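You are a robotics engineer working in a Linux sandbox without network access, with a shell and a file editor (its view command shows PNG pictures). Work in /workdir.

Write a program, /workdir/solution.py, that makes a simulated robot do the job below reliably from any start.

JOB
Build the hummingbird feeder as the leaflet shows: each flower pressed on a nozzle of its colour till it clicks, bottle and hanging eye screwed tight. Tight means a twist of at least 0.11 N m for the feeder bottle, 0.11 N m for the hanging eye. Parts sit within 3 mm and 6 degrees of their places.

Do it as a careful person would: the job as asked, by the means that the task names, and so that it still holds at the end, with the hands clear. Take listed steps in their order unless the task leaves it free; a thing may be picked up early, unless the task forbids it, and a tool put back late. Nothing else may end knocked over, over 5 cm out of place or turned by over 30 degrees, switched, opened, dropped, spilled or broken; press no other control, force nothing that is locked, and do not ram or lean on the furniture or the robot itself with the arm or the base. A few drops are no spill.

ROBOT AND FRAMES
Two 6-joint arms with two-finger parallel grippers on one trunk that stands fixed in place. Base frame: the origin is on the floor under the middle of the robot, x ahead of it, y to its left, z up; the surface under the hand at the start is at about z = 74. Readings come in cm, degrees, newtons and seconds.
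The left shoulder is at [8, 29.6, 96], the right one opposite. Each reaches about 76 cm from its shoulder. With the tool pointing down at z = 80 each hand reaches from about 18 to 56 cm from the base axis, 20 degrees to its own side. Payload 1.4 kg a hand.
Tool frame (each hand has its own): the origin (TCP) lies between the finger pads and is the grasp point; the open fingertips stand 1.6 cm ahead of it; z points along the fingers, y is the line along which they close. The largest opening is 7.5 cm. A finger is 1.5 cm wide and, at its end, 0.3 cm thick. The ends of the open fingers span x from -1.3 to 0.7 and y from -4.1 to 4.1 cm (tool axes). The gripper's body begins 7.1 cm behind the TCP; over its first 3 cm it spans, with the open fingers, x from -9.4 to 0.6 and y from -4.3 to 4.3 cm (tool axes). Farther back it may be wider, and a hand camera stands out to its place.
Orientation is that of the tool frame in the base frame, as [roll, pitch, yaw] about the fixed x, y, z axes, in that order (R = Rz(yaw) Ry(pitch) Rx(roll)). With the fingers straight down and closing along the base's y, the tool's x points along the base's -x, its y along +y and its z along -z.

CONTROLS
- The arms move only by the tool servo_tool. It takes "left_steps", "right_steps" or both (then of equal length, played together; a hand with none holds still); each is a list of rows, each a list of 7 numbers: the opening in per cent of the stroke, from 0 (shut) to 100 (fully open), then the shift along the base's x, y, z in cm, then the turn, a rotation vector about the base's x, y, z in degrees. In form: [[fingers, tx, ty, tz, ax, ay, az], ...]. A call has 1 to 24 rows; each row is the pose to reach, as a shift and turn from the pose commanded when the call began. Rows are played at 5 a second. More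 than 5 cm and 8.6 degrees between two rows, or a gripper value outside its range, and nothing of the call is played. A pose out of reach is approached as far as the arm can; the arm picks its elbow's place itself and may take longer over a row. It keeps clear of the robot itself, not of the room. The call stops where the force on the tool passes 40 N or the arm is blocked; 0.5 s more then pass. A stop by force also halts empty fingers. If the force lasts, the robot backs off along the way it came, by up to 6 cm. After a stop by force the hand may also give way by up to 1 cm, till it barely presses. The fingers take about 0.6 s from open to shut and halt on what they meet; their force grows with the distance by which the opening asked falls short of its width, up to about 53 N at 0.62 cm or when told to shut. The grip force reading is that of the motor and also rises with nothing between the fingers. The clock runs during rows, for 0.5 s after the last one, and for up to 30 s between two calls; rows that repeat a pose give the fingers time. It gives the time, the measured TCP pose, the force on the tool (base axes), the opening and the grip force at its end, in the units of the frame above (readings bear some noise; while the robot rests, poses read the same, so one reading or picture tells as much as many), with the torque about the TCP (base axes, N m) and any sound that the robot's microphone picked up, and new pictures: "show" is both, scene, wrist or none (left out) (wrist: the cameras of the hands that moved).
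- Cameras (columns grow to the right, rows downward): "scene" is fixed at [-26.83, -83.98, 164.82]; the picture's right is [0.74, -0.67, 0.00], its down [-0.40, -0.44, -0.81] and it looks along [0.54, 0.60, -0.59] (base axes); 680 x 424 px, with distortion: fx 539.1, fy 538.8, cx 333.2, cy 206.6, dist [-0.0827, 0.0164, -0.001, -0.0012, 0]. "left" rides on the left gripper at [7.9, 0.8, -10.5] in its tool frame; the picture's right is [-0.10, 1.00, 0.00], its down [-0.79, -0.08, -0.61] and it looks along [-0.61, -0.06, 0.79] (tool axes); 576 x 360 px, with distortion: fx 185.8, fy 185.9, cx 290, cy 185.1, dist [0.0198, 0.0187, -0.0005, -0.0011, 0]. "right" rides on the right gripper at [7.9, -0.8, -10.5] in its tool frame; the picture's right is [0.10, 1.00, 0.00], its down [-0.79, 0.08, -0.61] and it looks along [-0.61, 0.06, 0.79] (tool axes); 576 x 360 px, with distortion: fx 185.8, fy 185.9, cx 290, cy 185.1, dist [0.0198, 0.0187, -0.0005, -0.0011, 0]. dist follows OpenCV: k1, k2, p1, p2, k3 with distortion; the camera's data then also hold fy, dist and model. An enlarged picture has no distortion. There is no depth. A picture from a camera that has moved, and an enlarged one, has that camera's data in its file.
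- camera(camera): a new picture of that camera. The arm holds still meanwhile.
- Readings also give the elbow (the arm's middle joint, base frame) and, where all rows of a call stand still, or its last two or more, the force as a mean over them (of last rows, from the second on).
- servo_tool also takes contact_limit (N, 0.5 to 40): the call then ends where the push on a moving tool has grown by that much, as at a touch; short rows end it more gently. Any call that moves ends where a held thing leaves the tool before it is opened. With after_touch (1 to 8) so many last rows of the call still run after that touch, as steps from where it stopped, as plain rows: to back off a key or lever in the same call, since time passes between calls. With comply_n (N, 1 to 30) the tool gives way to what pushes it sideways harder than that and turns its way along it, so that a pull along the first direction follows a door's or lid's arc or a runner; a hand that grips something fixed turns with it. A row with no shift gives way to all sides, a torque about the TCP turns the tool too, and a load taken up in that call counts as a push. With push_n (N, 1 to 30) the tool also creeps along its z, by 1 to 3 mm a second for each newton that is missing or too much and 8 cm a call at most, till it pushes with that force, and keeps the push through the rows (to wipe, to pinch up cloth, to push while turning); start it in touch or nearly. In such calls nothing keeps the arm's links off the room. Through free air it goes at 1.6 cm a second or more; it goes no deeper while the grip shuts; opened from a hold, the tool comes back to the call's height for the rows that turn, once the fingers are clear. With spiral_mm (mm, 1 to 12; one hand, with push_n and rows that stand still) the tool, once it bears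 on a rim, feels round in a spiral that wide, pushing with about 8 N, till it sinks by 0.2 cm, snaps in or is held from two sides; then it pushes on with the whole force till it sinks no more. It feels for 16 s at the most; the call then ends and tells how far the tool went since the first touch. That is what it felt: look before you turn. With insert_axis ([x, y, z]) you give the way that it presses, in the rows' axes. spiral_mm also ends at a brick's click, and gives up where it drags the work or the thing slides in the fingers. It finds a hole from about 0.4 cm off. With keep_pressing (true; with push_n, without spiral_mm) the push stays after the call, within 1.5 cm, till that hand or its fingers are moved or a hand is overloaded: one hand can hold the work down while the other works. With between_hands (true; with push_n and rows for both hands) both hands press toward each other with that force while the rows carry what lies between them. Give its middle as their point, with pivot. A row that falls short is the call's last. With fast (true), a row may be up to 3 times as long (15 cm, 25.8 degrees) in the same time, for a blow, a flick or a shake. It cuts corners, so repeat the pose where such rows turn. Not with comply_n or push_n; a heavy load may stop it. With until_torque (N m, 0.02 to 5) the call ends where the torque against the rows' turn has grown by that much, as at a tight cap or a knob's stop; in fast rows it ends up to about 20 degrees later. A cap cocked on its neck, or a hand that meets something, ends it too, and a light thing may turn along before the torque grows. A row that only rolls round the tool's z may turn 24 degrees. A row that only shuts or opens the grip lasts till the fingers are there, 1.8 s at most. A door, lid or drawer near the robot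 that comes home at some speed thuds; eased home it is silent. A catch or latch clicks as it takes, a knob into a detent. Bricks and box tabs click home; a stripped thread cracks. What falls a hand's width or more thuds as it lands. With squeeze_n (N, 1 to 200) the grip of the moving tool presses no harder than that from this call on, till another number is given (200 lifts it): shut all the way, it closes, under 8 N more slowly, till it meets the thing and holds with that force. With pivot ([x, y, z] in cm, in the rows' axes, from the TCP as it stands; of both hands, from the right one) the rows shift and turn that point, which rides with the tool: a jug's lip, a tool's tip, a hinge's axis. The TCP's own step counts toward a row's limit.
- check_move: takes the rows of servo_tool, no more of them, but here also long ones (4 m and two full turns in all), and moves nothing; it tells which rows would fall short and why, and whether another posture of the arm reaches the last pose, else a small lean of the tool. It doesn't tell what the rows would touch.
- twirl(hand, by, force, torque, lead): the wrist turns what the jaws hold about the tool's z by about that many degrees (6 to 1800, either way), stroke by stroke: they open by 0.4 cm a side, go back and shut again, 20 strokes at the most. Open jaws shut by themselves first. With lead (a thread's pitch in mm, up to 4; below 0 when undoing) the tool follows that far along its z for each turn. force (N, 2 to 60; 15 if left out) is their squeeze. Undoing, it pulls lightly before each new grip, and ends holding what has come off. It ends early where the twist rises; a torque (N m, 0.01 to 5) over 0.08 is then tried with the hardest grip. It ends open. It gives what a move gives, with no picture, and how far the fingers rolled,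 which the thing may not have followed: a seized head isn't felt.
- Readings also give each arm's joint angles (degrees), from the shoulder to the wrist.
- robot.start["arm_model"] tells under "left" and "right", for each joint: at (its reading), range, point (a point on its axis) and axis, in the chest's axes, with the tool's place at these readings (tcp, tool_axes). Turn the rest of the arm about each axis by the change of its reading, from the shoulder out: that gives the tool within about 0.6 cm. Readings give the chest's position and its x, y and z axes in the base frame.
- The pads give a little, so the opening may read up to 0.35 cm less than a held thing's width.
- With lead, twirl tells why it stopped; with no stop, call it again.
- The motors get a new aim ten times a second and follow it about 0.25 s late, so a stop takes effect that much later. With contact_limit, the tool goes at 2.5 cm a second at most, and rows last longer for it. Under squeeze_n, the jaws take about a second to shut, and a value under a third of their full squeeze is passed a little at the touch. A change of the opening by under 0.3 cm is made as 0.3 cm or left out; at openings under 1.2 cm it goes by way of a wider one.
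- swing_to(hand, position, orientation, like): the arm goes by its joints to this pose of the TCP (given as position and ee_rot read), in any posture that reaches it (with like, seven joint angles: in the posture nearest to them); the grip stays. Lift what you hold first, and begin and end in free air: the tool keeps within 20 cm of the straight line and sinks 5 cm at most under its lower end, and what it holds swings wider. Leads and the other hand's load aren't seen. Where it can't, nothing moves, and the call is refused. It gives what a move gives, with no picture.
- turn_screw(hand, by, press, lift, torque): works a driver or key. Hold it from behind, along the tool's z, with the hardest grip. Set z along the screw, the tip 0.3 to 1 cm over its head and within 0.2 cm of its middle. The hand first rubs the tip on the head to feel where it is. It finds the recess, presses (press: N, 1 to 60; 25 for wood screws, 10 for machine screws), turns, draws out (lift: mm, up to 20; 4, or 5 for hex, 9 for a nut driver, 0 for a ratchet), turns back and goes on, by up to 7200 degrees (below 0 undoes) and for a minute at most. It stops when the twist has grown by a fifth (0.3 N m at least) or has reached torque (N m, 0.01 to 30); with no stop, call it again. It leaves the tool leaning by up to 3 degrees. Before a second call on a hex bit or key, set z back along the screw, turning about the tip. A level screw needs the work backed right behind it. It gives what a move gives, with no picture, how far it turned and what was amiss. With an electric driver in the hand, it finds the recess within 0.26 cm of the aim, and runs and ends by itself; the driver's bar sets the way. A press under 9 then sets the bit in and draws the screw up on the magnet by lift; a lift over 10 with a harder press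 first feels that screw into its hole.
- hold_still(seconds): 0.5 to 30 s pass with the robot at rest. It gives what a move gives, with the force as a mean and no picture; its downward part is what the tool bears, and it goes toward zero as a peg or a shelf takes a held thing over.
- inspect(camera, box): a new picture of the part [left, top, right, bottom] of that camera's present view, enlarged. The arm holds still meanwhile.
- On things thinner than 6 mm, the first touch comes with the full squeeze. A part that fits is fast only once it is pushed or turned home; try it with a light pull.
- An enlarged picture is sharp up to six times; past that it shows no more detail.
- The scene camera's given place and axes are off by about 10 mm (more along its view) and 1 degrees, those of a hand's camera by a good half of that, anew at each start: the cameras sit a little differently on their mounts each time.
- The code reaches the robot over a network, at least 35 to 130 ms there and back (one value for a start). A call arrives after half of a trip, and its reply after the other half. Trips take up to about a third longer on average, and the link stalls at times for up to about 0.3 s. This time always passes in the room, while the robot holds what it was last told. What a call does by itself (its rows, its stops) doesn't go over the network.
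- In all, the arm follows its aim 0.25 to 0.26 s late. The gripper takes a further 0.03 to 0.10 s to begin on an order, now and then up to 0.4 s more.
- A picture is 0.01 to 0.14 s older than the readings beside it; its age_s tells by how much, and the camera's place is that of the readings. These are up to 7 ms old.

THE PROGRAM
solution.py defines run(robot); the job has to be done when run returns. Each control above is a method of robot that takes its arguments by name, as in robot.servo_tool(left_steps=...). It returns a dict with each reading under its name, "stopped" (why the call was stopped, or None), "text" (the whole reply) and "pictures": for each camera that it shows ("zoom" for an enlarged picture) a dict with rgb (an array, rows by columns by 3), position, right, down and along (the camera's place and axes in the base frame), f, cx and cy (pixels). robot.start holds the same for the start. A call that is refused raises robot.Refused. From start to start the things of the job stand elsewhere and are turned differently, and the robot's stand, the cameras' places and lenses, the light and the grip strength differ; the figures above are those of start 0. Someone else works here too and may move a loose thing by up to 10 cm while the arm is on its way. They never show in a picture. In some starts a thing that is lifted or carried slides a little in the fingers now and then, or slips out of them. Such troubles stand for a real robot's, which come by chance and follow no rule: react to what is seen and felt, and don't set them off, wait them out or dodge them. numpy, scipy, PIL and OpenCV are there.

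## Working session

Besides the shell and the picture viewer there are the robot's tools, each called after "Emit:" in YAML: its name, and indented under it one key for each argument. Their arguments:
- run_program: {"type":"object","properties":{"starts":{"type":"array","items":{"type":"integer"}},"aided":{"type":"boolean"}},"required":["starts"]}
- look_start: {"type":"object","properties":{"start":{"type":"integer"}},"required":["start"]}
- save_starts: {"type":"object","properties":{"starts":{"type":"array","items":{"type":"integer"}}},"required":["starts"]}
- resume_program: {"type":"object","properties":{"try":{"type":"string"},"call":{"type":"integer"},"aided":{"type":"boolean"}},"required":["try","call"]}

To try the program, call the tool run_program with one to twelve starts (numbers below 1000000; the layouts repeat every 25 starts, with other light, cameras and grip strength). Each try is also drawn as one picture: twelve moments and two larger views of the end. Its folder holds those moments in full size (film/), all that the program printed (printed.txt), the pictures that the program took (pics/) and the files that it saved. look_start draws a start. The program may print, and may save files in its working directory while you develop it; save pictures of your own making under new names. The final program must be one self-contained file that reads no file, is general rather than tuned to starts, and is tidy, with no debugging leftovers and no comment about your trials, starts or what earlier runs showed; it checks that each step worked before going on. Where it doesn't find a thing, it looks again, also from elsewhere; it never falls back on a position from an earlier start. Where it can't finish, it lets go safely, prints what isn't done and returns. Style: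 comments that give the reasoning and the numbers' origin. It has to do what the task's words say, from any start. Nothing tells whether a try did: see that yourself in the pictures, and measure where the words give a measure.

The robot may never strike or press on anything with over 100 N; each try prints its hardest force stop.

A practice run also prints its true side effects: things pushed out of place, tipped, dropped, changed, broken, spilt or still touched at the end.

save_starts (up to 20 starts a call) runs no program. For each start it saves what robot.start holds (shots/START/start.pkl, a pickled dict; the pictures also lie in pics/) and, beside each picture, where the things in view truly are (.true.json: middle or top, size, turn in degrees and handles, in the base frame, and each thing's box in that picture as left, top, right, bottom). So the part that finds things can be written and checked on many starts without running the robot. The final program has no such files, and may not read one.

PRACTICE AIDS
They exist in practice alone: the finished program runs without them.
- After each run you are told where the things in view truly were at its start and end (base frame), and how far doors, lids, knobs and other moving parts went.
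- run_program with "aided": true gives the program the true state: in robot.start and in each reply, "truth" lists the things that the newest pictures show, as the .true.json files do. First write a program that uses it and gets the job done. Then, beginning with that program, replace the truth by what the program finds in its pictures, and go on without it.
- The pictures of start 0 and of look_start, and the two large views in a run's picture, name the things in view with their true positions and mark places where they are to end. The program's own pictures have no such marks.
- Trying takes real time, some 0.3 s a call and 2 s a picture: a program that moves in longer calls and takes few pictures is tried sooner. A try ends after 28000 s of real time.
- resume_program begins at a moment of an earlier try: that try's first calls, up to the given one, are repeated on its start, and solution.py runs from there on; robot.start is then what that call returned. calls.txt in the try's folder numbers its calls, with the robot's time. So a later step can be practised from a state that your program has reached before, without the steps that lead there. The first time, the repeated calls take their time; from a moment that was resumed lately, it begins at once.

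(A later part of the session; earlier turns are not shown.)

View /workdir/pics/a.png

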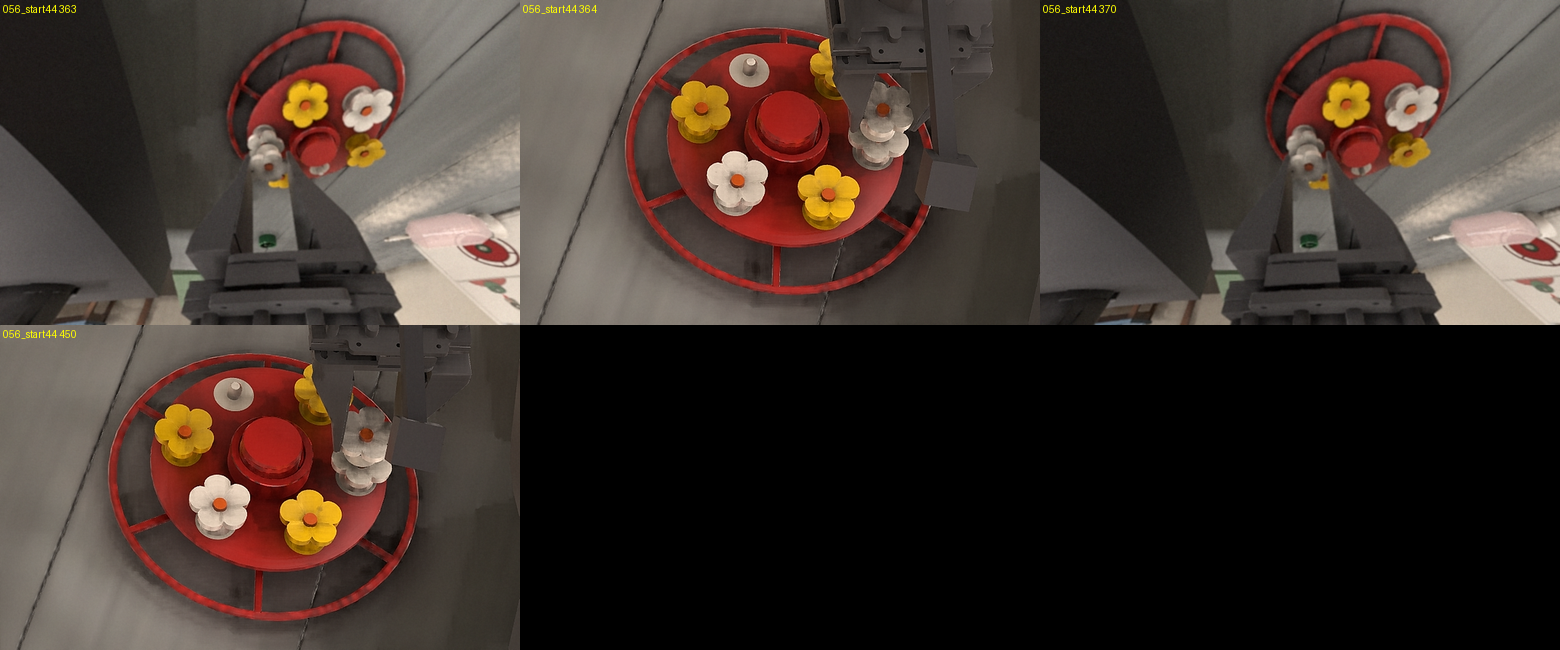

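```bash
cd /workdir && grep -n "turn_cover\|press_on\|snap\|carry\|^[a-z 0-9]*: " runs/056_start44/log.txt | head -80; sed -n 1,200p dev/h2.py
```

```text
142:  [42] carry left  q[-29  51  77  49   0   1] tilt0 slid[ 0.1  -0.    0.02 -0.02 -0.01  0.08]
183:  [65] carry right  q[ 41  33 101  44   1   6] tilt0 slid[-0.   -0.01  0.05  0.    0.15  0.  ]
230:  [90] carry left  q[-55  56  55  66   0  31] tilt0 slid[ 0.04 -0.    0.04  0.12 -0.13  0.05]
310:  [134] carry left  q[-59  45  77  54   0   0] tilt0 slid[ 0.15 -0.    0.06  0.14  0.25 -0.06]
341:   [152] servo_tool None {'heard': 'snap'}
342:   [152] l n5 at[27.29 -4.08 79.54] off[ 0.98 -1.03  3.32] F[3.4, -3.7, 12.6] T[0.05, -0.08, -0.03] g2.94  snap
343:  [152] press_on left    True off[-0.17  0.   -0.14] F[3.4, -3.7, 12.6] 
375:  [167] carry left  q[-64  51  62  52  -1  -8] tilt11 slid[ 0.01  0.    0.13  0.28  0.21 -0.21]
409:   [182] servo_tool None {'heard': 'snap'}
410:   [182] l n13 at[ 28.01 -11.86  79.64] off[ 0.69 -0.97  2.37] F[-0.9, 3.1, 5.4] T[-0.06, -0.05, -0.03] g2.94  snap
411:  [182] press_on left    True off[-0.24  0.32 -0.09] F[-0.9, 3.1, 5.4] 
450:  [198] carry left  q[-44  54  64  59 -11  82] tilt11 slid[ 0.08  0.01  0.02 -0.06 -0.89 -0.07]
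508:   [223] servo_tool None {'heard': 'snap'}
509:   [223] l n14 at[35.02 -7.22 79.03] off[ 0.5  -0.82  2.38] F[-0.5, 1.0, 5.8] T[0.05, 0.06, -0.05] g2.94  snap
510:  [223] press_on left    True off[-0.14  0.38 -0.15] F[-0.5, 1.0, 5.8] 
549:  [239] carry left  q[-56  48  71  57   0 -27] tilt1 slid[0.05 0.   0.03 0.26 0.32 0.06]
581:   [250] servo_tool None {'heard': 'snap'}
582:   [250] l n6 at[31.69 -3.32 79.52] off[ 1.63 -1.19  3.54] F[1.5, 0.2, 11.4] T[-0.01, 0.19, 0.05] g2.94  snap
583:  [250] press_on left    True off[-0.36  0.09 -0.07] F[1.5, 0.2, 11.4] 
620:  [269] carry right  q[47 58 65 15  0  1] tilt39 slid[ 0.06 -0.01  0.12  0.06  0.23 -0.41]
643:white flower 2: the white flower is not where it was
687:  [307] carry left  q[-65  53  62  62   0  -3] tilt0 slid[-0.05  0.   -0.09  0.18  0.11 -0.04]
723:   [318] servo_tool None {'heard': 'snap'}
724:   [318] l n6 at[25.14 -8.51 79.45] off[ 1.04 -1.45  3.51] F[-0.6, 3.0, 10.0] T[0.07, 0.01, 0.01] g2.94  snap
725:  [318] press_on left    True off[-0.18  0.06 -0.02] F[-0.6, 3.0, 10.0] 
766:  [340] carry right  q[ 56  51  89 -15  -4  -2] tilt52 slid[ 0.02  0.    0.19  0.1  -0.31 -0.02]
802:  [361] carry left  q[-65  41  82  43   0  -3] tilt10 slid[ 0.03  0.01  0.02 -0.12 -0.38 -0.71]
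972:white flower 3: the white flower does not come to rest over its seat
993:white flower 3: the left hand was held back by 2.3 cm
1011:  [427] carry left  q[-20  32 113  23   0  -3] tilt9 slid[ 0.05 -0.    0.01 -0.19  2.29 -0.08]
1049:  [447] carry left  q[-65  52  63  60   0  -6] tilt0 slid[ 0.04 -0.01 -0.02  0.16 -0.1   0.16]
1219:white flower 3: the white flower does not come to rest over its seat
1240:white flower 3: the left hand did not get where it should
1259:  [513] carry left  q[-16  38 102  35   1   4] tilt2 slid[ 0.11 -0.02 -0.08  0.35  2.72  0.47]
1330:  [543] carry left  q[-58  54  58  54  -3 -20] tilt10 slid[ 0.   -0.    0.07  0.03  0.1   0.5 ]
1390:   [560] servo_tool None {'heard': 'snap'}
1391:   [560] l n16 at[ 32.61 -10.55  79.52] off[ 2.43 -3.55  5.98] F[-1.3, 2.2, 16.2] T[-0.05, 0.13, -0.02] g2.94  snap
1392:  [560] press_on left    True off[-0.24 -0.09 -0.31] F[-1.3, 2.2, 16.2] 
1431:  [581] carry right  q[-24  49  83  66  38 -58] tilt42 slid[-0.14 -0.03  0.16  0.85 -0.59  0.76]
1467:  [601] carry right  q[41 29 82 68  1  1] tilt1 slid[-0.01 -0.01  0.05  0.38  0.11  0.  ]
1704:  [719] carry right  q[42  8 90 61  3 10] tilt20 slid[-0.1  -0.    0.15  0.02  0.03 -0.01]
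1755:  [747] carry right  q[ 35  20  79  80   1 -72] tilt1 slid[ 0.04 -0.   -0.05  0.19 -1.28  0.  ]
1814:  [777] carry right  q[-7 45 88 45  1  6] tilt1 slid[-0.03  0.06  0.1  -5.23  0.49  0.52]
1839:  [799] carry right  q[ 15  23 103  67  55 -70] tilt56 slid[-0.09  0.02 -0.05 -0.58  0.08  0.68]

# ---- whole-job harness
import io
class Pk(pickle.Pickler):
    def persistent_id(s,o):
        if isinstance(o,Tap): return ('tap',)
        if isinstance(o,Part): return ('g',next(k for k,v in globals().items() if v is o))
        if isinstance(o,type) and globals().get(o.__name__) is o and o.__name__!='Rotation': return ('g',o.__name__)
        if isinstance(o,np.ndarray):
            if o is STANDING: return ('g','STANDING')
            if o.ndim==3 and o.size>10000: return ('none',)
class Un(pickle.Unpickler):
    def persistent_load(s,p): return s.tap if p[0]=='tap' else None if p[0]=='none' else globals()[p[1]]
def save_job(job,tap,name,left):
    with open(f'cp_{name.replace(" ","_")}.pkl','wb') as f: Pk(f).dump((job,tap.n,left))
def load_job(path,tap):
    u=Un(open(path,'rb')); u.tap=tap; job,n,left=u.load()
    if tap is not None: tap.n=n
    return job,left
def truth_of(tap,thing):
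    c=[t for t in tap.truth or [] if true_part(t) is thing.part]
    return min(c,key=lambda t:length(thing.middle-t['centre'])) if c else None
def rel_err(tap,a,b):
    ta,tb=truth_of(tap,a),truth_of(tap,b)
    if not(ta and tb): return ''
    A,B=true_pose(ta),true_pose(tb)
    return f'err{(a.place-b.place)-(A[:3,3]-B[:3,3])} tilt{ta["tilt"]}'
def trace(cls,name,after=None):
    f=getattr(cls,name)
    def g(s,*a,**k):
        tap=s.robot; desc=' '.join(getattr(x,'name',None) or getattr(x,'side',None) or (f'{x.thing.name} slant{x.slant:.0f} tilt{angle_between(x.T[:3,2],-UP):.0f} at{x.T[:3,3].round().astype(int)}' if isinstance(x,Grasp) else '') for x in a)
        if after is None: print(f'  [{tap.n}] {name} {desc}')
        r=f(s,*a,**k)
        if after: print(f'  [{tap.n}] {name} {desc}',after(s,tap,r,*a))
        return r
    setattr(cls,name,g)
def instrument():
    for n in('pick','fetch','draw','pinch','recover','put_away','regrip'): trace(Assembly,n)
    trace(Assembly,'close_on',lambda s,tap,r,arm,g:f'gap {arm.gap}')
    trace(Assembly,'carry',lambda s,tap,r,arm,g:f'q{arm.q.round().astype(int)} tilt{angle_between(arm.pose()[:3,2],-UP):.0f} slid{s.beliefs.x[arm.held.own]}')
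    trace(Assembly,'align',lambda s,tap,r,arm,goal,seat,*a:f'off{s.offset(arm,goal,seat)} '+rel_err(tap,arm.held,goal.host))
    for n in('slip_on','press_on','touch_on'): trace(Assembly,n,lambda s,tap,r,arm,goal,seat,aim:f'{r} off{s.offset(arm,goal,seat)} F{tap.last[arm.side+"_force"]} '+(rel_err(tap,arm.held,goal.host) if arm.held.part in THREADS else ''))
    trace(Assembly,'tighten',lambda s,tap,r,*a:f'twist {r:.3f}')
    f0=Bench.turn_cover
    def tc(s,v):
        r=f0(s,v)
        if r: print('  cover turned',v.n)
        return r
    Bench.turn_cover=tc
    trace(Assembly,'height_of',lambda s,tap,r,arm,t:f'{r:.2f} '+rel_err(tap,t,t.parent))
    trace(Assembly,'shove',lambda s,tap,r,*a:f'{r} way{s.way_to_site()}')
    trace(Assembly,'tell_nozzles',lambda s,tap,r,*a:'')
    trace(Assembly,'set_down',lambda s,tap,r,*a:'')
    trace(Assembly,'stroke',lambda s,tap,r,arm,thing,host,push:f'push{push} {r} z{arm.place[2]:.2f} {s.turned[BOTTLE]}/{s.turned[EYE]}')
def whole(robot,resume=None,stop=None,hook=None):
    tap=Tap(robot); install(tap); instrument()
    if resume: job,left=load_job(resume,tap)
    else: job=Assembly(tap); left=len(job.steps())
    if resume and not hasattr(job,'strip'): job.strip=(-35,40); job.nozzles_told=True
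    if hook: hook(job,tap)
    steps=job.steps()[-left:]
    while steps:
        name=steps[0][0]; print('STEP',name,'call',tap.n,'clock',tap.clock)
        if not job.attempt(*steps[0]): break
        steps.pop(0); save_job(job,tap,name,len(steps)); print('DONE',name,'call',tap.n)
        if name.startswith('find') and tap.truth: compare(job,tap)
        if name==stop: break
    if not steps or name!=stop: job.clear_hands()
    job.picture(job.scene,apply(job.basin.pose(),grid([-9,9],[-9,9],[0,25])))
    print('END left:',[s[0] for s in steps],'calls',tap.n,'clock',tap.clock)
```

```bash
cd /workdir && grep -n "cover turned\|STEP\|^[a-z 0-9]*: " runs/056_start44/log.txt | head -40; sed -n 718,770p runs/056_start44/log.txt | cut -c1-190; grep -c "cover turned" runs/05[0-6]*/log.txt
```

```text
1:STEP finding the parts call 0 clock 0
116:STEP basin call 30 clock 56.0
202:STEP cover call 74 clock 130.8
273:  cover turned 119
281:STEP yellow flower 1 call 122 clock 194.4
354:STEP yellow flower 2 call 157 clock 245.2
424:STEP yellow flower 3 call 187 clock 287.8
525:STEP white flower 1 call 228 clock 350.5
600:STEP white flower 2 call 255 clock 388.8
643:white flower 2: the white flower is not where it was
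744:STEP white flower 3 call 323 clock 521.9
789:  cover turned 352
972:white flower 3: the white flower does not come to rest over its seat
993:white flower 3: the left hand was held back by 2.3 cm
1219:white flower 3: the white flower does not come to rest over its seat
1240:white flower 3: the left hand did not get where it should
1298:  cover turned 529
1413:STEP bottle call 565 clock 960.4
1688:STEP hood call 707 clock 1213.9
1738:STEP ant cup call 736 clock 1254.7
1797:STEP hanging eye call 766 clock 1297.5
      fit[316] scene white flower n60 q0.71 s0.4 d[-0.01  0.04  0.05 -0.04  0.07 -0.09] sd[0.04 0.19 0.28] -> [0.01 0.18 0.27]
      fit[316] scene yellow flower n99 q0.81 s0.6 d[-0.    0.06  0.11 -0.04 -0.   -0.01] sd[0.04 0.18 0.27] -> [0.03 0.17 0.26]
      fit[316] scene yellow flower n20 q0.67 s0.3 d[ 0.    0.02  0.01  0.06 -0.03 -0.  ] sd[0.03 0.19 0.27] -> [0.02 0.19 0.27]
  [316] align left    off[ 0.05 -0.02  1.62] err[0.04 0.14 0.17] tilt1
   [317] l n11 at[25.22 -8.48 79.67] off[ 0.45 -0.41  2.08] F[-1.0, 1.0, 6.3] T[0.07, 0.07, -0.06] g2.94  
   [318] servo_tool None {'heard': 'snap'}
   [318] l n6 at[25.14 -8.51 79.45] off[ 1.04 -1.45  3.51] F[-0.6, 3.0, 10.0] T[0.07, 0.01, 0.01] g2.94  snap
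  [318] press_on left    True off[-0.18  0.06 -0.02] F[-0.6, 3.0, 10.0] 
   [319] l n2 at[25.17 -8.53 79.54] off[0.45 0.02 0.71] F[1.2, 0.5, 3.0] T[0.06, 0.04, -0.01] g2.94  
   [320] l n3 at[25.17 -8.51 79.52] off[0.47 0.05 0.7 ] F[-0.5, 2.1, 1.9] T[0.04, -0.02, -0.02] g4.16  
   [321] l n5 at[25.07 -8.39 82.5 ] off[ 0.11  0.31 -0.79] F[0.7, -0.7, -1.1] T[-0.09, 0.01, -0.04] g4.16  
      fit[322] left basin n207 q0.69 s0.1 d[ 0.01  0.    0.    0.    0.03 -0.  ] sd[0.34 0.34 0.12] -> [0.02 0.01 0.03]
      fit[322] left cover n211 q0.78 s1.3 d[-0.11  0.02  0.05  0.02 -0.07 -0.07] sd[0.09 0.08 0.08] -> [0.02 0.02 0.04]
      fit[322] left yellow flower n82 q0.85 s0.6 d[ 0.01 -0.01  0.03  0.05  0.02 -0.01] sd[0.06 0.06 0.08] -> [0.03 0.02 0.07]
      fit[322] left white flower n81 q0.89 s0.5 d[-0.01  0.    0.03  0.05 -0.11 -0.04] sd[0.06 0.05 0.07] -> [0.05 0.02 0.06]
      fit[322] left white flower n80 q0.82 s0.5 d[-0.02  0.01  0.03 -0.25 -0.12 -0.18] sd[0.08 0.08 0.08] -> [0.03 0.05 0.07]
      fit[322] left yellow flower n89 q0.70 s0.4 d[-0.01 -0.   -0.    0.05 -0.01 -0.08] sd[0.06 0.05 0.07] -> [0.05 0.03 0.06]
      fit[322] left yellow flower n79 q0.71 s0.9 d[-0.02  0.02 -0.03  0.02 -0.03 -0.04] sd[0.06 0.06 0.07] -> [0.03 0.05 0.06]
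      fit[323] scene basin n287 q0.73 s1.3 d[ 0.05 -0.21 -0.35 -0.09 -0.02  0.  ] sd[0.11 0.21 0.28] -> [0.01 0.05 0.07]
      fit[323] scene cover n420 q0.89 s1.6 d[ 0.03  0.25  0.38 -0.04  0.02  0.06] sd[0.05 0.19 0.28] -> [0.01 0.06 0.09]
      fit[323] scene yellow flower n98 q0.78 s0.6 d[ 0.01  0.08  0.1  -0.03  0.02 -0.01] sd[0.04 0.17 0.27] -> [0.01 0.16 0.26]
      fit[323] scene white flower n96 q0.86 s0.4 d[ 0.    0.06  0.1  -0.05  0.02 -0.02] sd[0.04 0.17 0.27] -> [0.02 0.16 0.26]
      fit[323] scene white flower n98 q0.82 s0.7 d[-0.01  0.07  0.12 -0.19  0.32 -0.03] sd[0.05 0.19 0.28] -> [0.01 0.18 0.26]
      fit[323] scene yellow flower n99 q0.80 s0.6 d[ 0.    0.06  0.11 -0.04  0.   -0.01] sd[0.04 0.18 0.27] -> [0.03 0.17 0.26]
      fit[323] scene yellow flower n33 q0.83 s0.2 d[-0.01  0.01  0.01  0.02  0.03 -0.  ] sd[0.04 0.2  0.27] -> [0.02 0.19 0.27]
DONE white flower 2 call 323
STEP white flower 3 call 323 clock 521.9
  [323] tell_nozzles  
  [323] fetch white flower
  [323] pick right white flower slant52 tilt52 at[69 -6 76]
   [325] l n39 at[ 1.89 53.32 99.28] off[0.1  0.27 0.07] F[0.4, 3.5, 1.3] T[0.03, 0.03, 0.03] g4.16  
   [327] r n41 at[64.92 -7.6  84.6 ] off[-0.18 -0.28  0.71] F[-3.1, -1.8, 0.9] T[0.03, 0.05, -0.03] g4.64  
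      fit[328] right bottle n81 q0.56 s1.5 d[ 0.01 -0.03 -0.22  0.03  0.17 -0.15] sd[0.18 0.15 0.16] -> [0.14 0.04 0.06]
      fit[328] right white flower n82 q0.91 s0.3 d[-0.02  0.01  0.02  0.03 -0.05  0.07] sd[0.14 0.07 0.1 ] -> [0.09 0.04 0.06]
   [329] r n3 at[67.33 -6.71 78.95] off[-0.12  0.4   0.36] F[-8.3, -2.8, 2.0] T[-0.04, 0.0, -0.06] g4.64  
      fit[330] right white flower n175 q0.44 s0.8 d[ 0.02 -0.02 -0.07 -0.07 -0.09  0.2 ] sd[0.13 0.11 0.11] -> [0.08 0.04 0.03]
   [331] r n8 at[67.45 -7.14 79.19] off[ 0.35 -0.5   0.64] F[-7.4, -3.8, 2.1] T[0.01, -0.05, 0.04] g4.64  
   [332] r n8 at[67.45 -7.1  79.19] off[ 0.32 -0.55  0.56] F[-6.3, -2.5, 0.4] T[0.0, -0.03, 0.04] g4.64  
   [333] r n8 at[67.18 -6.88 78.85] off[ 0.05 -0.39  0.17] F[-1.3, -1.4, 1.5] T[-0.05, 0.07, 0.06] g4.64  
   [334] r n8 at[67.37 -6.93 79.07] off[ 0.19 -0.47  0.29] F[-2.8, -1.6, 0.0] T[0.0, 0.01, 0.07] g4.64  
   [335] r n8 at[69.04 -6.19 76.56] off[ 0.45 -0.34  0.99] F[-9.9, -3.4, 1.7] T[-0.02, -0.05, 0.06] g4.64  
   [336] r n5 at[69.07 -6.14 76.08] off[ 0.39 -0.31  0.79] F[-9.4, -2.8, 1.4] T[0.02, -0.06, 0.06] g4.64  
   [337] r n3 at[69.08 -6.13 76.07] off[ 0.4  -0.3   0.79] F[0.2, 0.1, 1.9] T[-0.01, 0.1, 0.03] g2.94 {'squeeze_n': 40} 
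  [337] close_on right white flower slant52 tilt52 at[69 -6 76] gap 2.94
   [338] r n5 at[67.09 -6.82 78.9 ] off[-0.13 -0.34 -0.96] F[8.0, 3.3, -1.1] T[-0.01, 0.06, 0.0] g2.94  
      fit[339] right white flower n207 q0.51 s1.3 d[ 0.14  0.07 -0.14  0.04 -0.31 -0.07] sd[0.16 0.1  0.16] -> [0.09 0.04 0.01]
   route [4.5 2.  2.  0. ] 0.1 (13, [[66, -3, 80], [56, 8, 83], [44, 17, 81]])
   [340] r n14 at[39.61 17.53 77.99] off[ 0.09 -0.42 -0.97] F[3.7, 5.2, -2.3] T[-0.05, 0.04, 0.03] g2.94  
  [340] carry right  q[ 56  51  89 -15  -4  -2] tilt52 slid[ 0.02  0.    0.19  0.1  -0.31 -0.02]
      fit[341] right white flower n226 q0.45 s1.4 d[ 0.09  0.09 -0.05 -2.41  1.53  0.1 ] sd[0.13 0.15 0.15] -> [0.06 0.08 0.01]
   [343] r n7 at[39.65 17.4  77.29] off[ 0.3  -0.31  0.45] F[-2.2, -4.5, 1.3] T[0.04, 0.0, 0.01] g2.94  
   [344] r n7 at[39.53 17.43 76.02] off[ 0.2  -0.26  0.56] F[-1.3, -3.4, 1.5] T[-0.07, 0.05, 0.02] g2.94  
   [345] r n2 at[39.51 17.44 76.02] off[ 0.04 -0.47 -0.98] F[0.5, 1.6, -2.5] T[0.04, 0.01, 0.02] g2.94  
runs/053_start22/log.txt:0
runs/053_start407/log.txt:0
runs/053_start422/log.txt:0
runs/053_start7/log.txt:0
runs/054_start22/log.txt:0
runs/054_start407/log.txt:0
runs/054_start422/log.txt:0
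runs/054_start447/log.txt:0
runs/055_start12/log.txt:0
runs/055_start14/log.txt:1
runs/055_start15/log.txt:0
runs/055_start16/log.txt:1
runs/055_start19/log.txt:1
runs/055_start22/log.txt:0
runs/056_start12/log.txt:1
runs/056_start15/log.txt:1
runs/056_start38/log.txt:0
runs/056_start42/log.txt:0
runs/056_start43/log.txt:1
runs/056_start44/log.txt:3
runs/056_start45/log.txt:1
runs/056_start46/log.txt:0
runs/056_start47/log.txt:0
runs/056_start48/log.txt:0
```

```bash
cd /workdir && cat src/40_beliefs.py; cat dev/off2.py
```

```text
# ----------------------------------------------------------------- beliefs

class Beliefs:
    """One Kalman filter over the errors of arms and cameras and the poses of all parts.

    Its nodes (Scene, Arm, Lens, Thing) each own some of its numbers, and give pose(x) in the
    base frame for any value x of all of them.
    """

    def __init__(self):
        self.x, self.P = np.zeros(0), np.zeros((0, 0))

    def add(self, deviation, mean=0.0):
        own = np.arange(len(deviation)) + len(self.x)
        self.x, self.P = np.r_[self.x, np.zeros(len(own)) + mean], np.pad(self.P, (0, len(own)))
        self.P[own, own] = np.square(deviation)
        return own

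    def fade(self, own, keep, covariance):
        """Keep a share of what is known about some numbers, and add new doubt to them."""
        self.x[own] *= keep
        self.P[own] *= keep
        self.P[:, own] *= keep
        self.P[np.ix_(own, own)] += covariance

    def doubt(self, node, observer, about):
        """How each number moves `node` as seen from `observer`, and the covariance of that."""
        used = np.unique(np.r_[node.numbers(), observer.numbers()])
        here, there = node.pose(), observer.pose()

        def apparent(values):
            x = self.x.copy()
            x[used] = values
            return change_between(here, there @ inverse(observer.pose(x)) @ node.pose(x), about)

        effect = np.zeros((6, len(self.x)))
        effect[:, used] = slopes(apparent, self.x[used])
        return effect, effect @ self.P @ effect.T

    def weigh(self, effect, surprise, noise):
        """Take in a measurement that is off its expected value by `surprise`."""
        gain = self.P @ effect.T @ np.linalg.inv(effect @ self.P @ effect.T + noise)
        self.x = self.x + gain @ surprise
        self.P = self.P - gain @ effect @ self.P

    def learn(self, effect, fit):
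        """Take in a Fit, which has already weighed its picture against the doubt."""
        gain = self.P @ effect.T @ np.linalg.inv(fit.doubt)
        self.x = self.x + gain @ fit.change
        self.P = self.P - gain @ (fit.doubt - fit.covariance) @ gain.T
        self.P = (self.P + self.P.T) / 2


class Node:
    """A pose T in the frame of a parent node (or the base frame), with six numbers for its error."""

    about = np.zeros(3)

    def __init__(self, beliefs, parent, T, deviation):
        self.beliefs, self.parent, self.T = beliefs, parent, T
        self.own = beliefs.add(deviation)

    def numbers(self):
        return self.own if self.parent is None else np.r_[self.own, self.parent.numbers()]

    def local(self, x=None):
        return nudged(self.T, (self.beliefs.x if x is None else x)[self.own], self.about)

    def pose(self, x=None):
        return self.local(x) if self.parent is None else self.parent.pose(x) @ self.local(x)

    @property
    def place(self):
        return self.pose()[:3, 3]


class Camera(Node):
    """A camera that sits off its given pose T by about `shift` (twice that along its view) and `turn`."""

    def __init__(self, beliefs, name, arm, T, shift, turn):
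        super().__init__(beliefs, arm, T, [shift] * 3 + [turn] * 3)
        beliefs.fade(self.own[:3], 1, 3 * shift ** 2 * np.outer(T[:3, 2], T[:3, 2]))
        self.name = name


class Thing(Node):
    """A part on the table (no parent), in a hand (an Arm) or on the feeder (another Thing)."""

    def __init__(self, beliefs, part):
        super().__init__(beliefs, None, np.eye(4), np.zeros(6))
        self.part, self.name, self.about = part, part.name, part.middle
        # `rests` are the ways in which it may be resting when it is searched for. Only things
        # whose shape and turn are well known are `tracked`, that is, measured in every picture.
        self.rests = RESTS[part][-1:] if part in (BOTTLE, EYE) else [STANDING]
        self.found, self.tracked = False, part is not DISH

    @property
    def known(self):
        return self.found and (not isinstance(self.parent, Thing) or self.parent.known)

    @property
    def middle(self):
        return apply(self.pose(), self.about)

    def carriers(self):
        """The things and the arm that this one rests on, nearest first."""
        above = self.parent.carriers() if isinstance(self.parent, Thing) else []
        return [] if self.parent is None else [self.parent] + above

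    def put(self, parent, T, deviation):
        """Believe the thing at T in its parent's frame, forgetting where it was before."""
        self.found, self.parent, self.T = True, parent, T
        self.beliefs.fade(self.own, 0, self.covariance(deviation) + rolling(self.part, T) * (parent is None))

    def lose(self):
        """It is somewhere else, and may have fallen over. The best guess is the table right below."""
        T = self.pose()
        self.put(None, shifted(T, (TABLE_Z - apply(T, self.part.skin)[:, 2].min()) * UP), np.zeros(6))
        self.found, self.rests = False, RESTS[self.part]

    def unsettle(self, deviation):
        self.beliefs.fade(self.own, 1, self.covariance(deviation))

    def covariance(self, deviation):
        keep = np.eye(6)
        if not self.part.period:
            keep[3:, 3:] -= np.outer(self.T[:3, 2], self.T[:3, 2])
        return keep @ np.diag(np.square(deviation)) @ keep


def on_table(shift, turn, upright=True):
    """The deviations of a thing that rests on the table: it slides and spins, and rocks if it lies."""
    return [shift, shift, 0.02, 0.15, 0.15, turn] if upright else [shift, shift, 0.05, 2, 2, turn]
import json,glob,pickle
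exec(open('/workdir/solution.py').read())
from PIL import Image
def pic(run,n):
    calls=[int(l.split()[0]) for l in open(f'/workdir/runs/{run}/calls.txt') if l.split()[-1] in('inspect','camera')]
    fs=[f for f in sorted(glob.glob(f'/workdir/runs/{run}/pics/*.png'),key=lambda f:int(f.split('/')[-1].split('_')[0])) if '/000_' not in f]
    f=fs[calls.index(n)-len(calls)]; d=json.load(open(f[:-4]+'.json')); d['rgb']=np.array(Image.open(f).convert('RGB')); return d
def state(run,cp,n):
    job,_=load_job(f'/workdir/runs/{run}/cp_{cp}.pkl',None)
    lags=pickle.load(open(f'/workdir/runs/{run}/lags.pkl','rb')); shots=pickle.load(open(f'/workdir/runs/{run}/shots.pkl','rb'))
    for a in job.arms:
        l=[k for k in lags if k[0]<=n and k[1]==a.side]
        if l: a.q=l[-1][2]
    return job,[s for s in shots if s['n']==n]
```

```bash
cd /workdir && grep -n "cover turned" runs/0[3-5]*/log.txt | head -60; cat dev/harness.py | head -120; cat src/30_vision.py | sed -n 1,80p
```

```text
runs/030_start75/log.txt:229:  cover turned 101
runs/030_start83/log.txt:318:  cover turned 164
runs/034_start102/log.txt:225:  cover turned 79
runs/034_start110/log.txt:209:  cover turned 82
runs/034_start110/log.txt:514:  cover turned 210
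runs/034_start110/log.txt:528:  cover turned 212
runs/038_start128/log.txt:437:  cover turned 195
runs/038_start128/log.txt:511:  cover turned 230
runs/038_start131/log.txt:627:  cover turned 286
runs/038_start131/log.txt:805:  cover turned 342
runs/038_start134/log.txt:263:  cover turned 99
runs/047_start275/log.txt:193:  cover turned 84
runs/047_start277/log.txt:238:  cover turned 87
runs/047_start281/log.txt:206:  cover turned 79
runs/049_start380/log.txt:213:  cover turned 86
runs/049_start382/log.txt:227:  cover turned 83
runs/055_start14/log.txt:213:  cover turned 84
runs/055_start16/log.txt:266:  cover turned 100
runs/055_start19/log.txt:286:  cover turned 114
runs/056_start12/log.txt:328:  cover turned 136
runs/056_start15/log.txt:302:  cover turned 117
runs/056_start43/log.txt:226:  cover turned 88
runs/056_start44/log.txt:273:  cover turned 119
runs/056_start44/log.txt:789:  cover turned 352
runs/056_start44/log.txt:1298:  cover turned 529
runs/056_start45/log.txt:205:  cover turned 75


# ================= development harness (never part of the final program) =================
import pickle, time, os, traceback, sys
np.set_printoptions(precision=2, suppress=True, linewidth=200)
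PARTS={'basin':BASIN,'cover':COVER,'hood':HOOD,'bottle':BOTTLE,'cup':CUP,'eye':EYE,'dish':DISH}
def true_part(t):
    n=t['name'].split()[-1]
    if n=='flower': return WHITE_FLOWER if 'white' in t['name'] else YELLOW_FLOWER
    return PARTS.get(n)
def true_pose(t):
    n=t['name'].split()[-1]
    R=rz(t['yaw']-(90 if n=='eye' else 18 if n=='flower' else 0))@ry(t['tilt'])
    return pose(np.array(t['centre'])-R@[0,0,t['size'][2]/2],R)
class Tap:
    def __init__(s,robot,n=0): s.r,s.start,s.n,s.truth,s.clock,s.last=robot,robot.start,n,robot.start.get('truth'),0,robot.start
    def __getattr__(s,name):
        if name.startswith('__') or name=='r': raise AttributeError(name)
        if name=='Refused': return s.r.Refused
        f=getattr(s.r,name)
        def call(**kw):
            t=time.time(); r=f(**kw); s.n+=1; assert s.n<1700,'too many calls'; STAT[name]=STAT.get(name,np.zeros(2))+[1,time.time()-t]
            if r.get('truth'): s.truth=r['truth']
            s.clock=r.get('clock',s.clock); s.last=r if 'left_force' in r or 'right_force' in r else s.last
            extra={k:v for k,v in r.items() if not k.startswith(('left_','right_','chest','clock','pictures','text','truth','stopped','taken')) and 'stops so far' not in k and 'stops so far' not in str(v) and 'times; it' not in k and 'joints allow' not in k}
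            if name in('twirl','hold_still'):
                h=kw.get('hand','right'); print(f'   [{s.n}]',{k:v for k,v in kw.items() if 'steps' not in k},'z',r[h+'_position'][2],'F',r[h+'_force'],'T',r[h+'_torque'],'gap',r[h+'_finger_gap'],r[h+'_finger_force'])
            if r.get('stopped') or extra: print(f'   [{s.n}] {name}',r.get('stopped'),extra)
            return r
        return call
    def __getstate__(s): return dict(n=s.n)
STAT={}; LAGS=[]; SHOTS=[]; VERBOSE=[True]; TRACE=[True]
def overlay(view,fits,label):
    k=2 if view.focal[0]<300 else 1
    im=cv2.resize(view.raw[...,::-1],None,fx=k,fy=k,interpolation=cv2.INTER_CUBIC)
    for U,ok in fits:
        for u,o in zip(U,ok): cv2.circle(im,(int(((u[0]+.5)*k-.5)*16),int(((u[1]+.5)*k-.5)*16)),14,(0,255,0) if o else (255,0,255),-1,cv2.LINE_AA,4)
    cv2.putText(im,label,(4,16),0,.55,(0,255,255),1); return im
def install(tap):
    os.makedirs('ov',exist_ok=True)
    v0=View.__init__; f0=Fit.__init__
    def vinit(s,picture,camera):
        v0(s,picture,camera); s.raw=picture['rgb']; s.picture=picture; s.n=tap.n; s.marks=[]
    def finit(s,view,solids,about,expected,doubt,others,seen=None):
        t=time.time(); f0(s,view,solids,about,expected,doubt,others,seen); STAT['fit']=STAT.get('fit',np.zeros(2))+[1,time.time()-t]
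        name=next((p.name for p in (*PARTS.values(),YELLOW_FLOWER,WHITE_FLOWER) if p.solids is solids),'fingers')
        if s.count and seen is None and view.camera.name and sys._getframe(1).f_code.co_name=='match': SHOTS.append(dict(n=view.n,cam=view.camera.name,C=view.T.copy(),name=name,expected=expected,doubt=doubt,T=s.T,quality=s.quality,count=s.count,about=about,others=[(next((p.name for p in (*PARTS.values(),YELLOW_FLOWER,WHITE_FLOWER) if p.solids is b),None) or [(type(k).__name__,k.colour,getattr(k,'corners',None),getattr(k,'profile',None),getattr(k,'T',None)) for k in b],T) for b,T in others]))
        quiet=sys._getframe(1).f_code.co_name=='fit_near'
        if s.count and not quiet:
            o=s.outline()
            if len(o):
                U=view.pixels(apply(s.T,o.local)); E,w=o.edges(U,2.); view.marks.append((U,(length(E-U)<s.tolerance*1.3)&(w>.3)))
                cv2.imwrite(f'ov/{view.n:04d}.jpg',overlay(view,view.marks,f'{view.n} {view.camera.name}'))
        if VERBOSE[0] and not quiet: print(f'      fit[{view.n}] {view.camera.name} {name} n{s.count} q{s.quality:.2f} s{s.surprise:.1f} d{s.change} sd{np.sqrt(np.diag(doubt))[:3]} -> {np.sqrt(np.diag(s.covariance))[:3] if s.count else 0}')
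    s0=Arm.send
    def send(s,poses,ways=0,**o):
        s0(s,poses,ways,**o); r=tap.last; LAGS.append((tap.n,s.side,s.q,s.command,s.aim,ways,s.slack.copy(),sys._getframe(1).f_locals.get('push','x'),sys._getframe(2).f_code.co_name))
        if TRACE[0]:
            h=s.side; d=change_between(poses[-1],forward(h,s.q))
            print(f'   [{tap.n}] {h[0]} n{len(poses)} at{s.place} off{d[:3]} F{r[h+"_force"]} T{r[h+"_torque"]} g{s.gap}',o or '',r.get('heard') or '')
    Arm.send=send
    r0=Bench.route
    def route(s,arm,T,w):
        t=time.time(); way=r0(s,arm,T,w); STAT['route']=STAT.get('route',np.zeros(2))+[1,time.time()-t]
        if way is None or len(way)>1: print('   route',w,round(time.time()-t,1),way and (len(way),[forward(arm.side,q)[:3,3].astype(int).tolist() for q in way[::5]]))
        return way
    Bench.route=route
    View.__init__=vinit; Fit.__init__=finit
def seed(job,tap,noise=.7):
    """start from the truth, blurred"""
    rng=np.random.default_rng(0); free=[t for t in job.things if not t.known]
    for t in tap.truth:
        part=true_part(t)
        if part is None:
            continue
        if any(k.part is part and k.known and length(k.middle-t['centre'])<3.5 for k in job.things): continue
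        th=next((k for k in free if k.part is part),None)
        if th: free.remove(th); th.put(None,shifted(true_pose(t),np.r_[rng.normal(size=2)*noise,0]),on_table(1.,6) if part is not EYE else [1,1,.05,2,2,6])
def compare(job,tap):
    for t in tap.truth:
        part=true_part(t); c=[k for k in job.things if k.part is part and k.known]
        if c:
            k=min(c,key=lambda k:length(k.middle-t['centre'])); print('   ',k.name,'true',t['centre'],t['yaw'],t['tilt'],'err',k.middle-apply(true_pose(t),k.about),'axis',round(angle_between(k.pose()[:3,2],true_pose(t)[:3,2]),1))
def show_truth(tap,*names):
    print('   truth:','; '.join(f"{t['name']} {t['centre']} y{t['yaw']} t{t['tilt']}" for t in tap.truth or [] if any(n in t['name'] for n in names)))
def snap(job,tap,label,camera=None,points=None):
    v=job.picture(camera or job.scene,points); cv2.imwrite(f'ov/{v.n:04d}.jpg',overlay(v,[],f'{v.n} {label}')); return v
def freeze(job):
    for v in job.lenses.values(): v.rgb=v.tints=v.raw=None
    for a in job.arms: a.reply={k:v for k,v in a.reply.items() if k!='pictures'}
def state_of(job):
    def ref(o): return None if o is None else ('arm',o.side) if isinstance(o,Arm) else ('thing',job.things.index(o))
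    def plain(o): return {k:v for k,v in vars(o).items() if k in('q','opening','slack','bias','way','command','aim','gap','T','own','rests')}
    return dict(x=job.beliefs.x,P=job.beliefs.P,scene=job.scene.T,extra={k:v for k,v in vars(job).items() if isinstance(v,(int,float,bool,str,np.ndarray))},
        arms=[(plain(a),a.camera.T,ref(a.held)) for a in job.arms],things=[(plain(t),ref(t.parent),{k:v for k,v in vars(t).items() if isinstance(v,(int,float,bool))}) for t in job.things])
def restore(job,S):
    def deref(r): return None if r is None else getattr(job,r[1]) if r[0]=='arm' else job.things[r[1]]
    job.beliefs.x,job.beliefs.P,job.scene.T=S['x'],S['P'],S['scene']
    if len(S['things'])==12: job.dish.own=job.beliefs.add(np.zeros(6))
    pass; vars(job).update(S['extra'])
    for a,(d,T,h) in zip(job.arms,S['arms']): vars(a).update(d); a.aim=d.get('aim',a.q); a.camera.T=T; a.held=deref(h)
    for t,(d,p,e) in zip(job.things,S['things']): vars(t).update(d); vars(t).update(e); t.parent=deref(p); t.T=np.eye(4) if t.T is None else t.T
def checkpoint(job,tap,name):
    S=state_of(job); S['n']=tap.n; S['pictures']=job.first_pictures
    pickle.dump(S,open(f'cp_{name}.pkl','wb')); print(f'CHECKPOINT {name} call {tap.n} clock {tap.clock}')
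def begin(robot,cls,resume=None):
    tap=Tap(robot); install(tap)
    if resume:
        S=pickle.load(open(resume,'rb')); tap.start=dict(robot.start); tap.start['pictures']=S['pictures']; tap.n=S['n']
        for side in SIDE:
            for k,v in (('_torque',[0,0,0]),('_ee_rot',[180,0,180]),('_position',[30,20*SIDE[side],96]),('_finger_gap',7.5)): tap.start.setdefault(side+k,v)
    job=cls(tap); job.first_pictures=tap.start['pictures']
    if resume: restore(job,S)
    return job,tap
def run(robot):
    import sys
    t=time.time(); out=sys.stdout; sys.stdout=open('log.txt','w',buffering=1); err=''
    try: experiment(robot)
    except Exception: err=traceback.format_exc()[-900:]; print(err)
    print('stat',{k:v.round().tolist() for k,v in STAT.items()},'real',round(time.time()-t))


# ------------------------------------------------------------------ vision

def picture_pose(picture):
    """The pose of the camera as it was read when the picture was taken."""
    u, _, v = np.linalg.svd(np.array([picture['right'], picture['down'], picture['along']]).T)
    return pose(picture['position'], u @ v)


class View:
    """A picture, with the lens and the believed pose T of the camera that took it."""

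    def __init__(self, picture, camera):
        self.camera, self.T = camera, camera.pose()
        self.size = np.array(picture['rgb'].shape[1::-1])
        self.focal = np.array([picture['f'], picture.get('fy', picture['f'])])
        self.centre = np.array([picture['cx'], picture['cy']])
        self.lens = picture.get('dist', np.zeros(5))
        self.rgb = cv2.GaussianBlur(picture['rgb'].astype(np.float32), (0, 0), 0.7)
        # Redness, yellowness and log brightness: steps in them do not depend on how bright the light is.
        r, g, b = cv2.split(self.rgb)
        total = r + g + b + 12
        tints = np.dstack([(r - g) / total, ((r + g) / 2 - b) / total, 0.3 * np.log(total)])
        self.tints = cv2.GaussianBlur(tints, (0, 0), 0.7)

    @property
    def place(self):
        return self.T[:3, 3]

    def distort(self, xy):
        k1, k2, p1, p2, k3 = self.lens
        x, y = xy[..., 0], xy[..., 1]
        r = np.minimum(x * x + y * y, 4)
        gain = 1 + r * (k1 + r * (k2 + r * k3))
        return np.stack([x * gain + 2 * p1 * x * y + p2 * (r + 2 * x * x),
                         y * gain + p1 * (r + 2 * y * y) + 2 * p2 * x * y], -1)

    def pixels(self, points):
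        seen = (np.asarray(points, float) - self.place) @ self.T[:3, :3]
        return self.distort(seen[..., :2] / np.maximum(seen[..., 2:], 1e-3)) * self.focal + self.centre

    def rays(self, pixels):
        aim = np.clip((np.asarray(pixels, float) - self.centre) / self.focal, -3, 3)
        xy = aim
        for _ in range(8):
            xy = xy + 0.85 * (aim - self.distort(xy))
        return unit(np.concatenate([xy, np.ones_like(xy[..., :1])], -1) @ self.T[:3, :3].T)

    def at_height(self, pixels, z):
        rays = self.rays(pixels)
        return self.place + rays * (z - self.place[2]) / np.minimum(rays[..., 2:], -1e-3)

    def shows(self, pixels, margin=3):
        return ((pixels > margin) & (pixels < self.size - 1 - margin)).all(-1)

    def scale(self, point):
        """Pixels per cm at a point."""
        return self.focal[0] / max((point - self.place) @ self.T[:3, 2], 1)


def sample(image, pixels):
    return cv2.remap(image, pixels.astype(np.float32), None, cv2.INTER_LINEAR, borderMode=cv2.BORDER_REPLICATE)


def contrasts(tints):
    """How some tints differ from their mean, as a unit vector: the product of two is their correlation."""
    return unit((tints - tints.mean(0)).ravel())


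class Outline:
    """Points of a body at which the picture should change from one known colour to another."""

    def __init__(self, view, solids, T, others, spacing=4):
        self.view = view
        scale = view.scale(apply(T, solids[0].middle))
        lines = [s.contours(apply(inverse(T), view.place), spacing / scale) for s in solids if s.colour != UNKNOWN]
        local, directions = [np.vstack(part) for part in zip(*lines)]
        points = apply(T, local)
        pixels = view.pixels(points)
```

```bash
cd /workdir && dev/pp 2 780 056_start44:352,529
```

```text
(no output)
```

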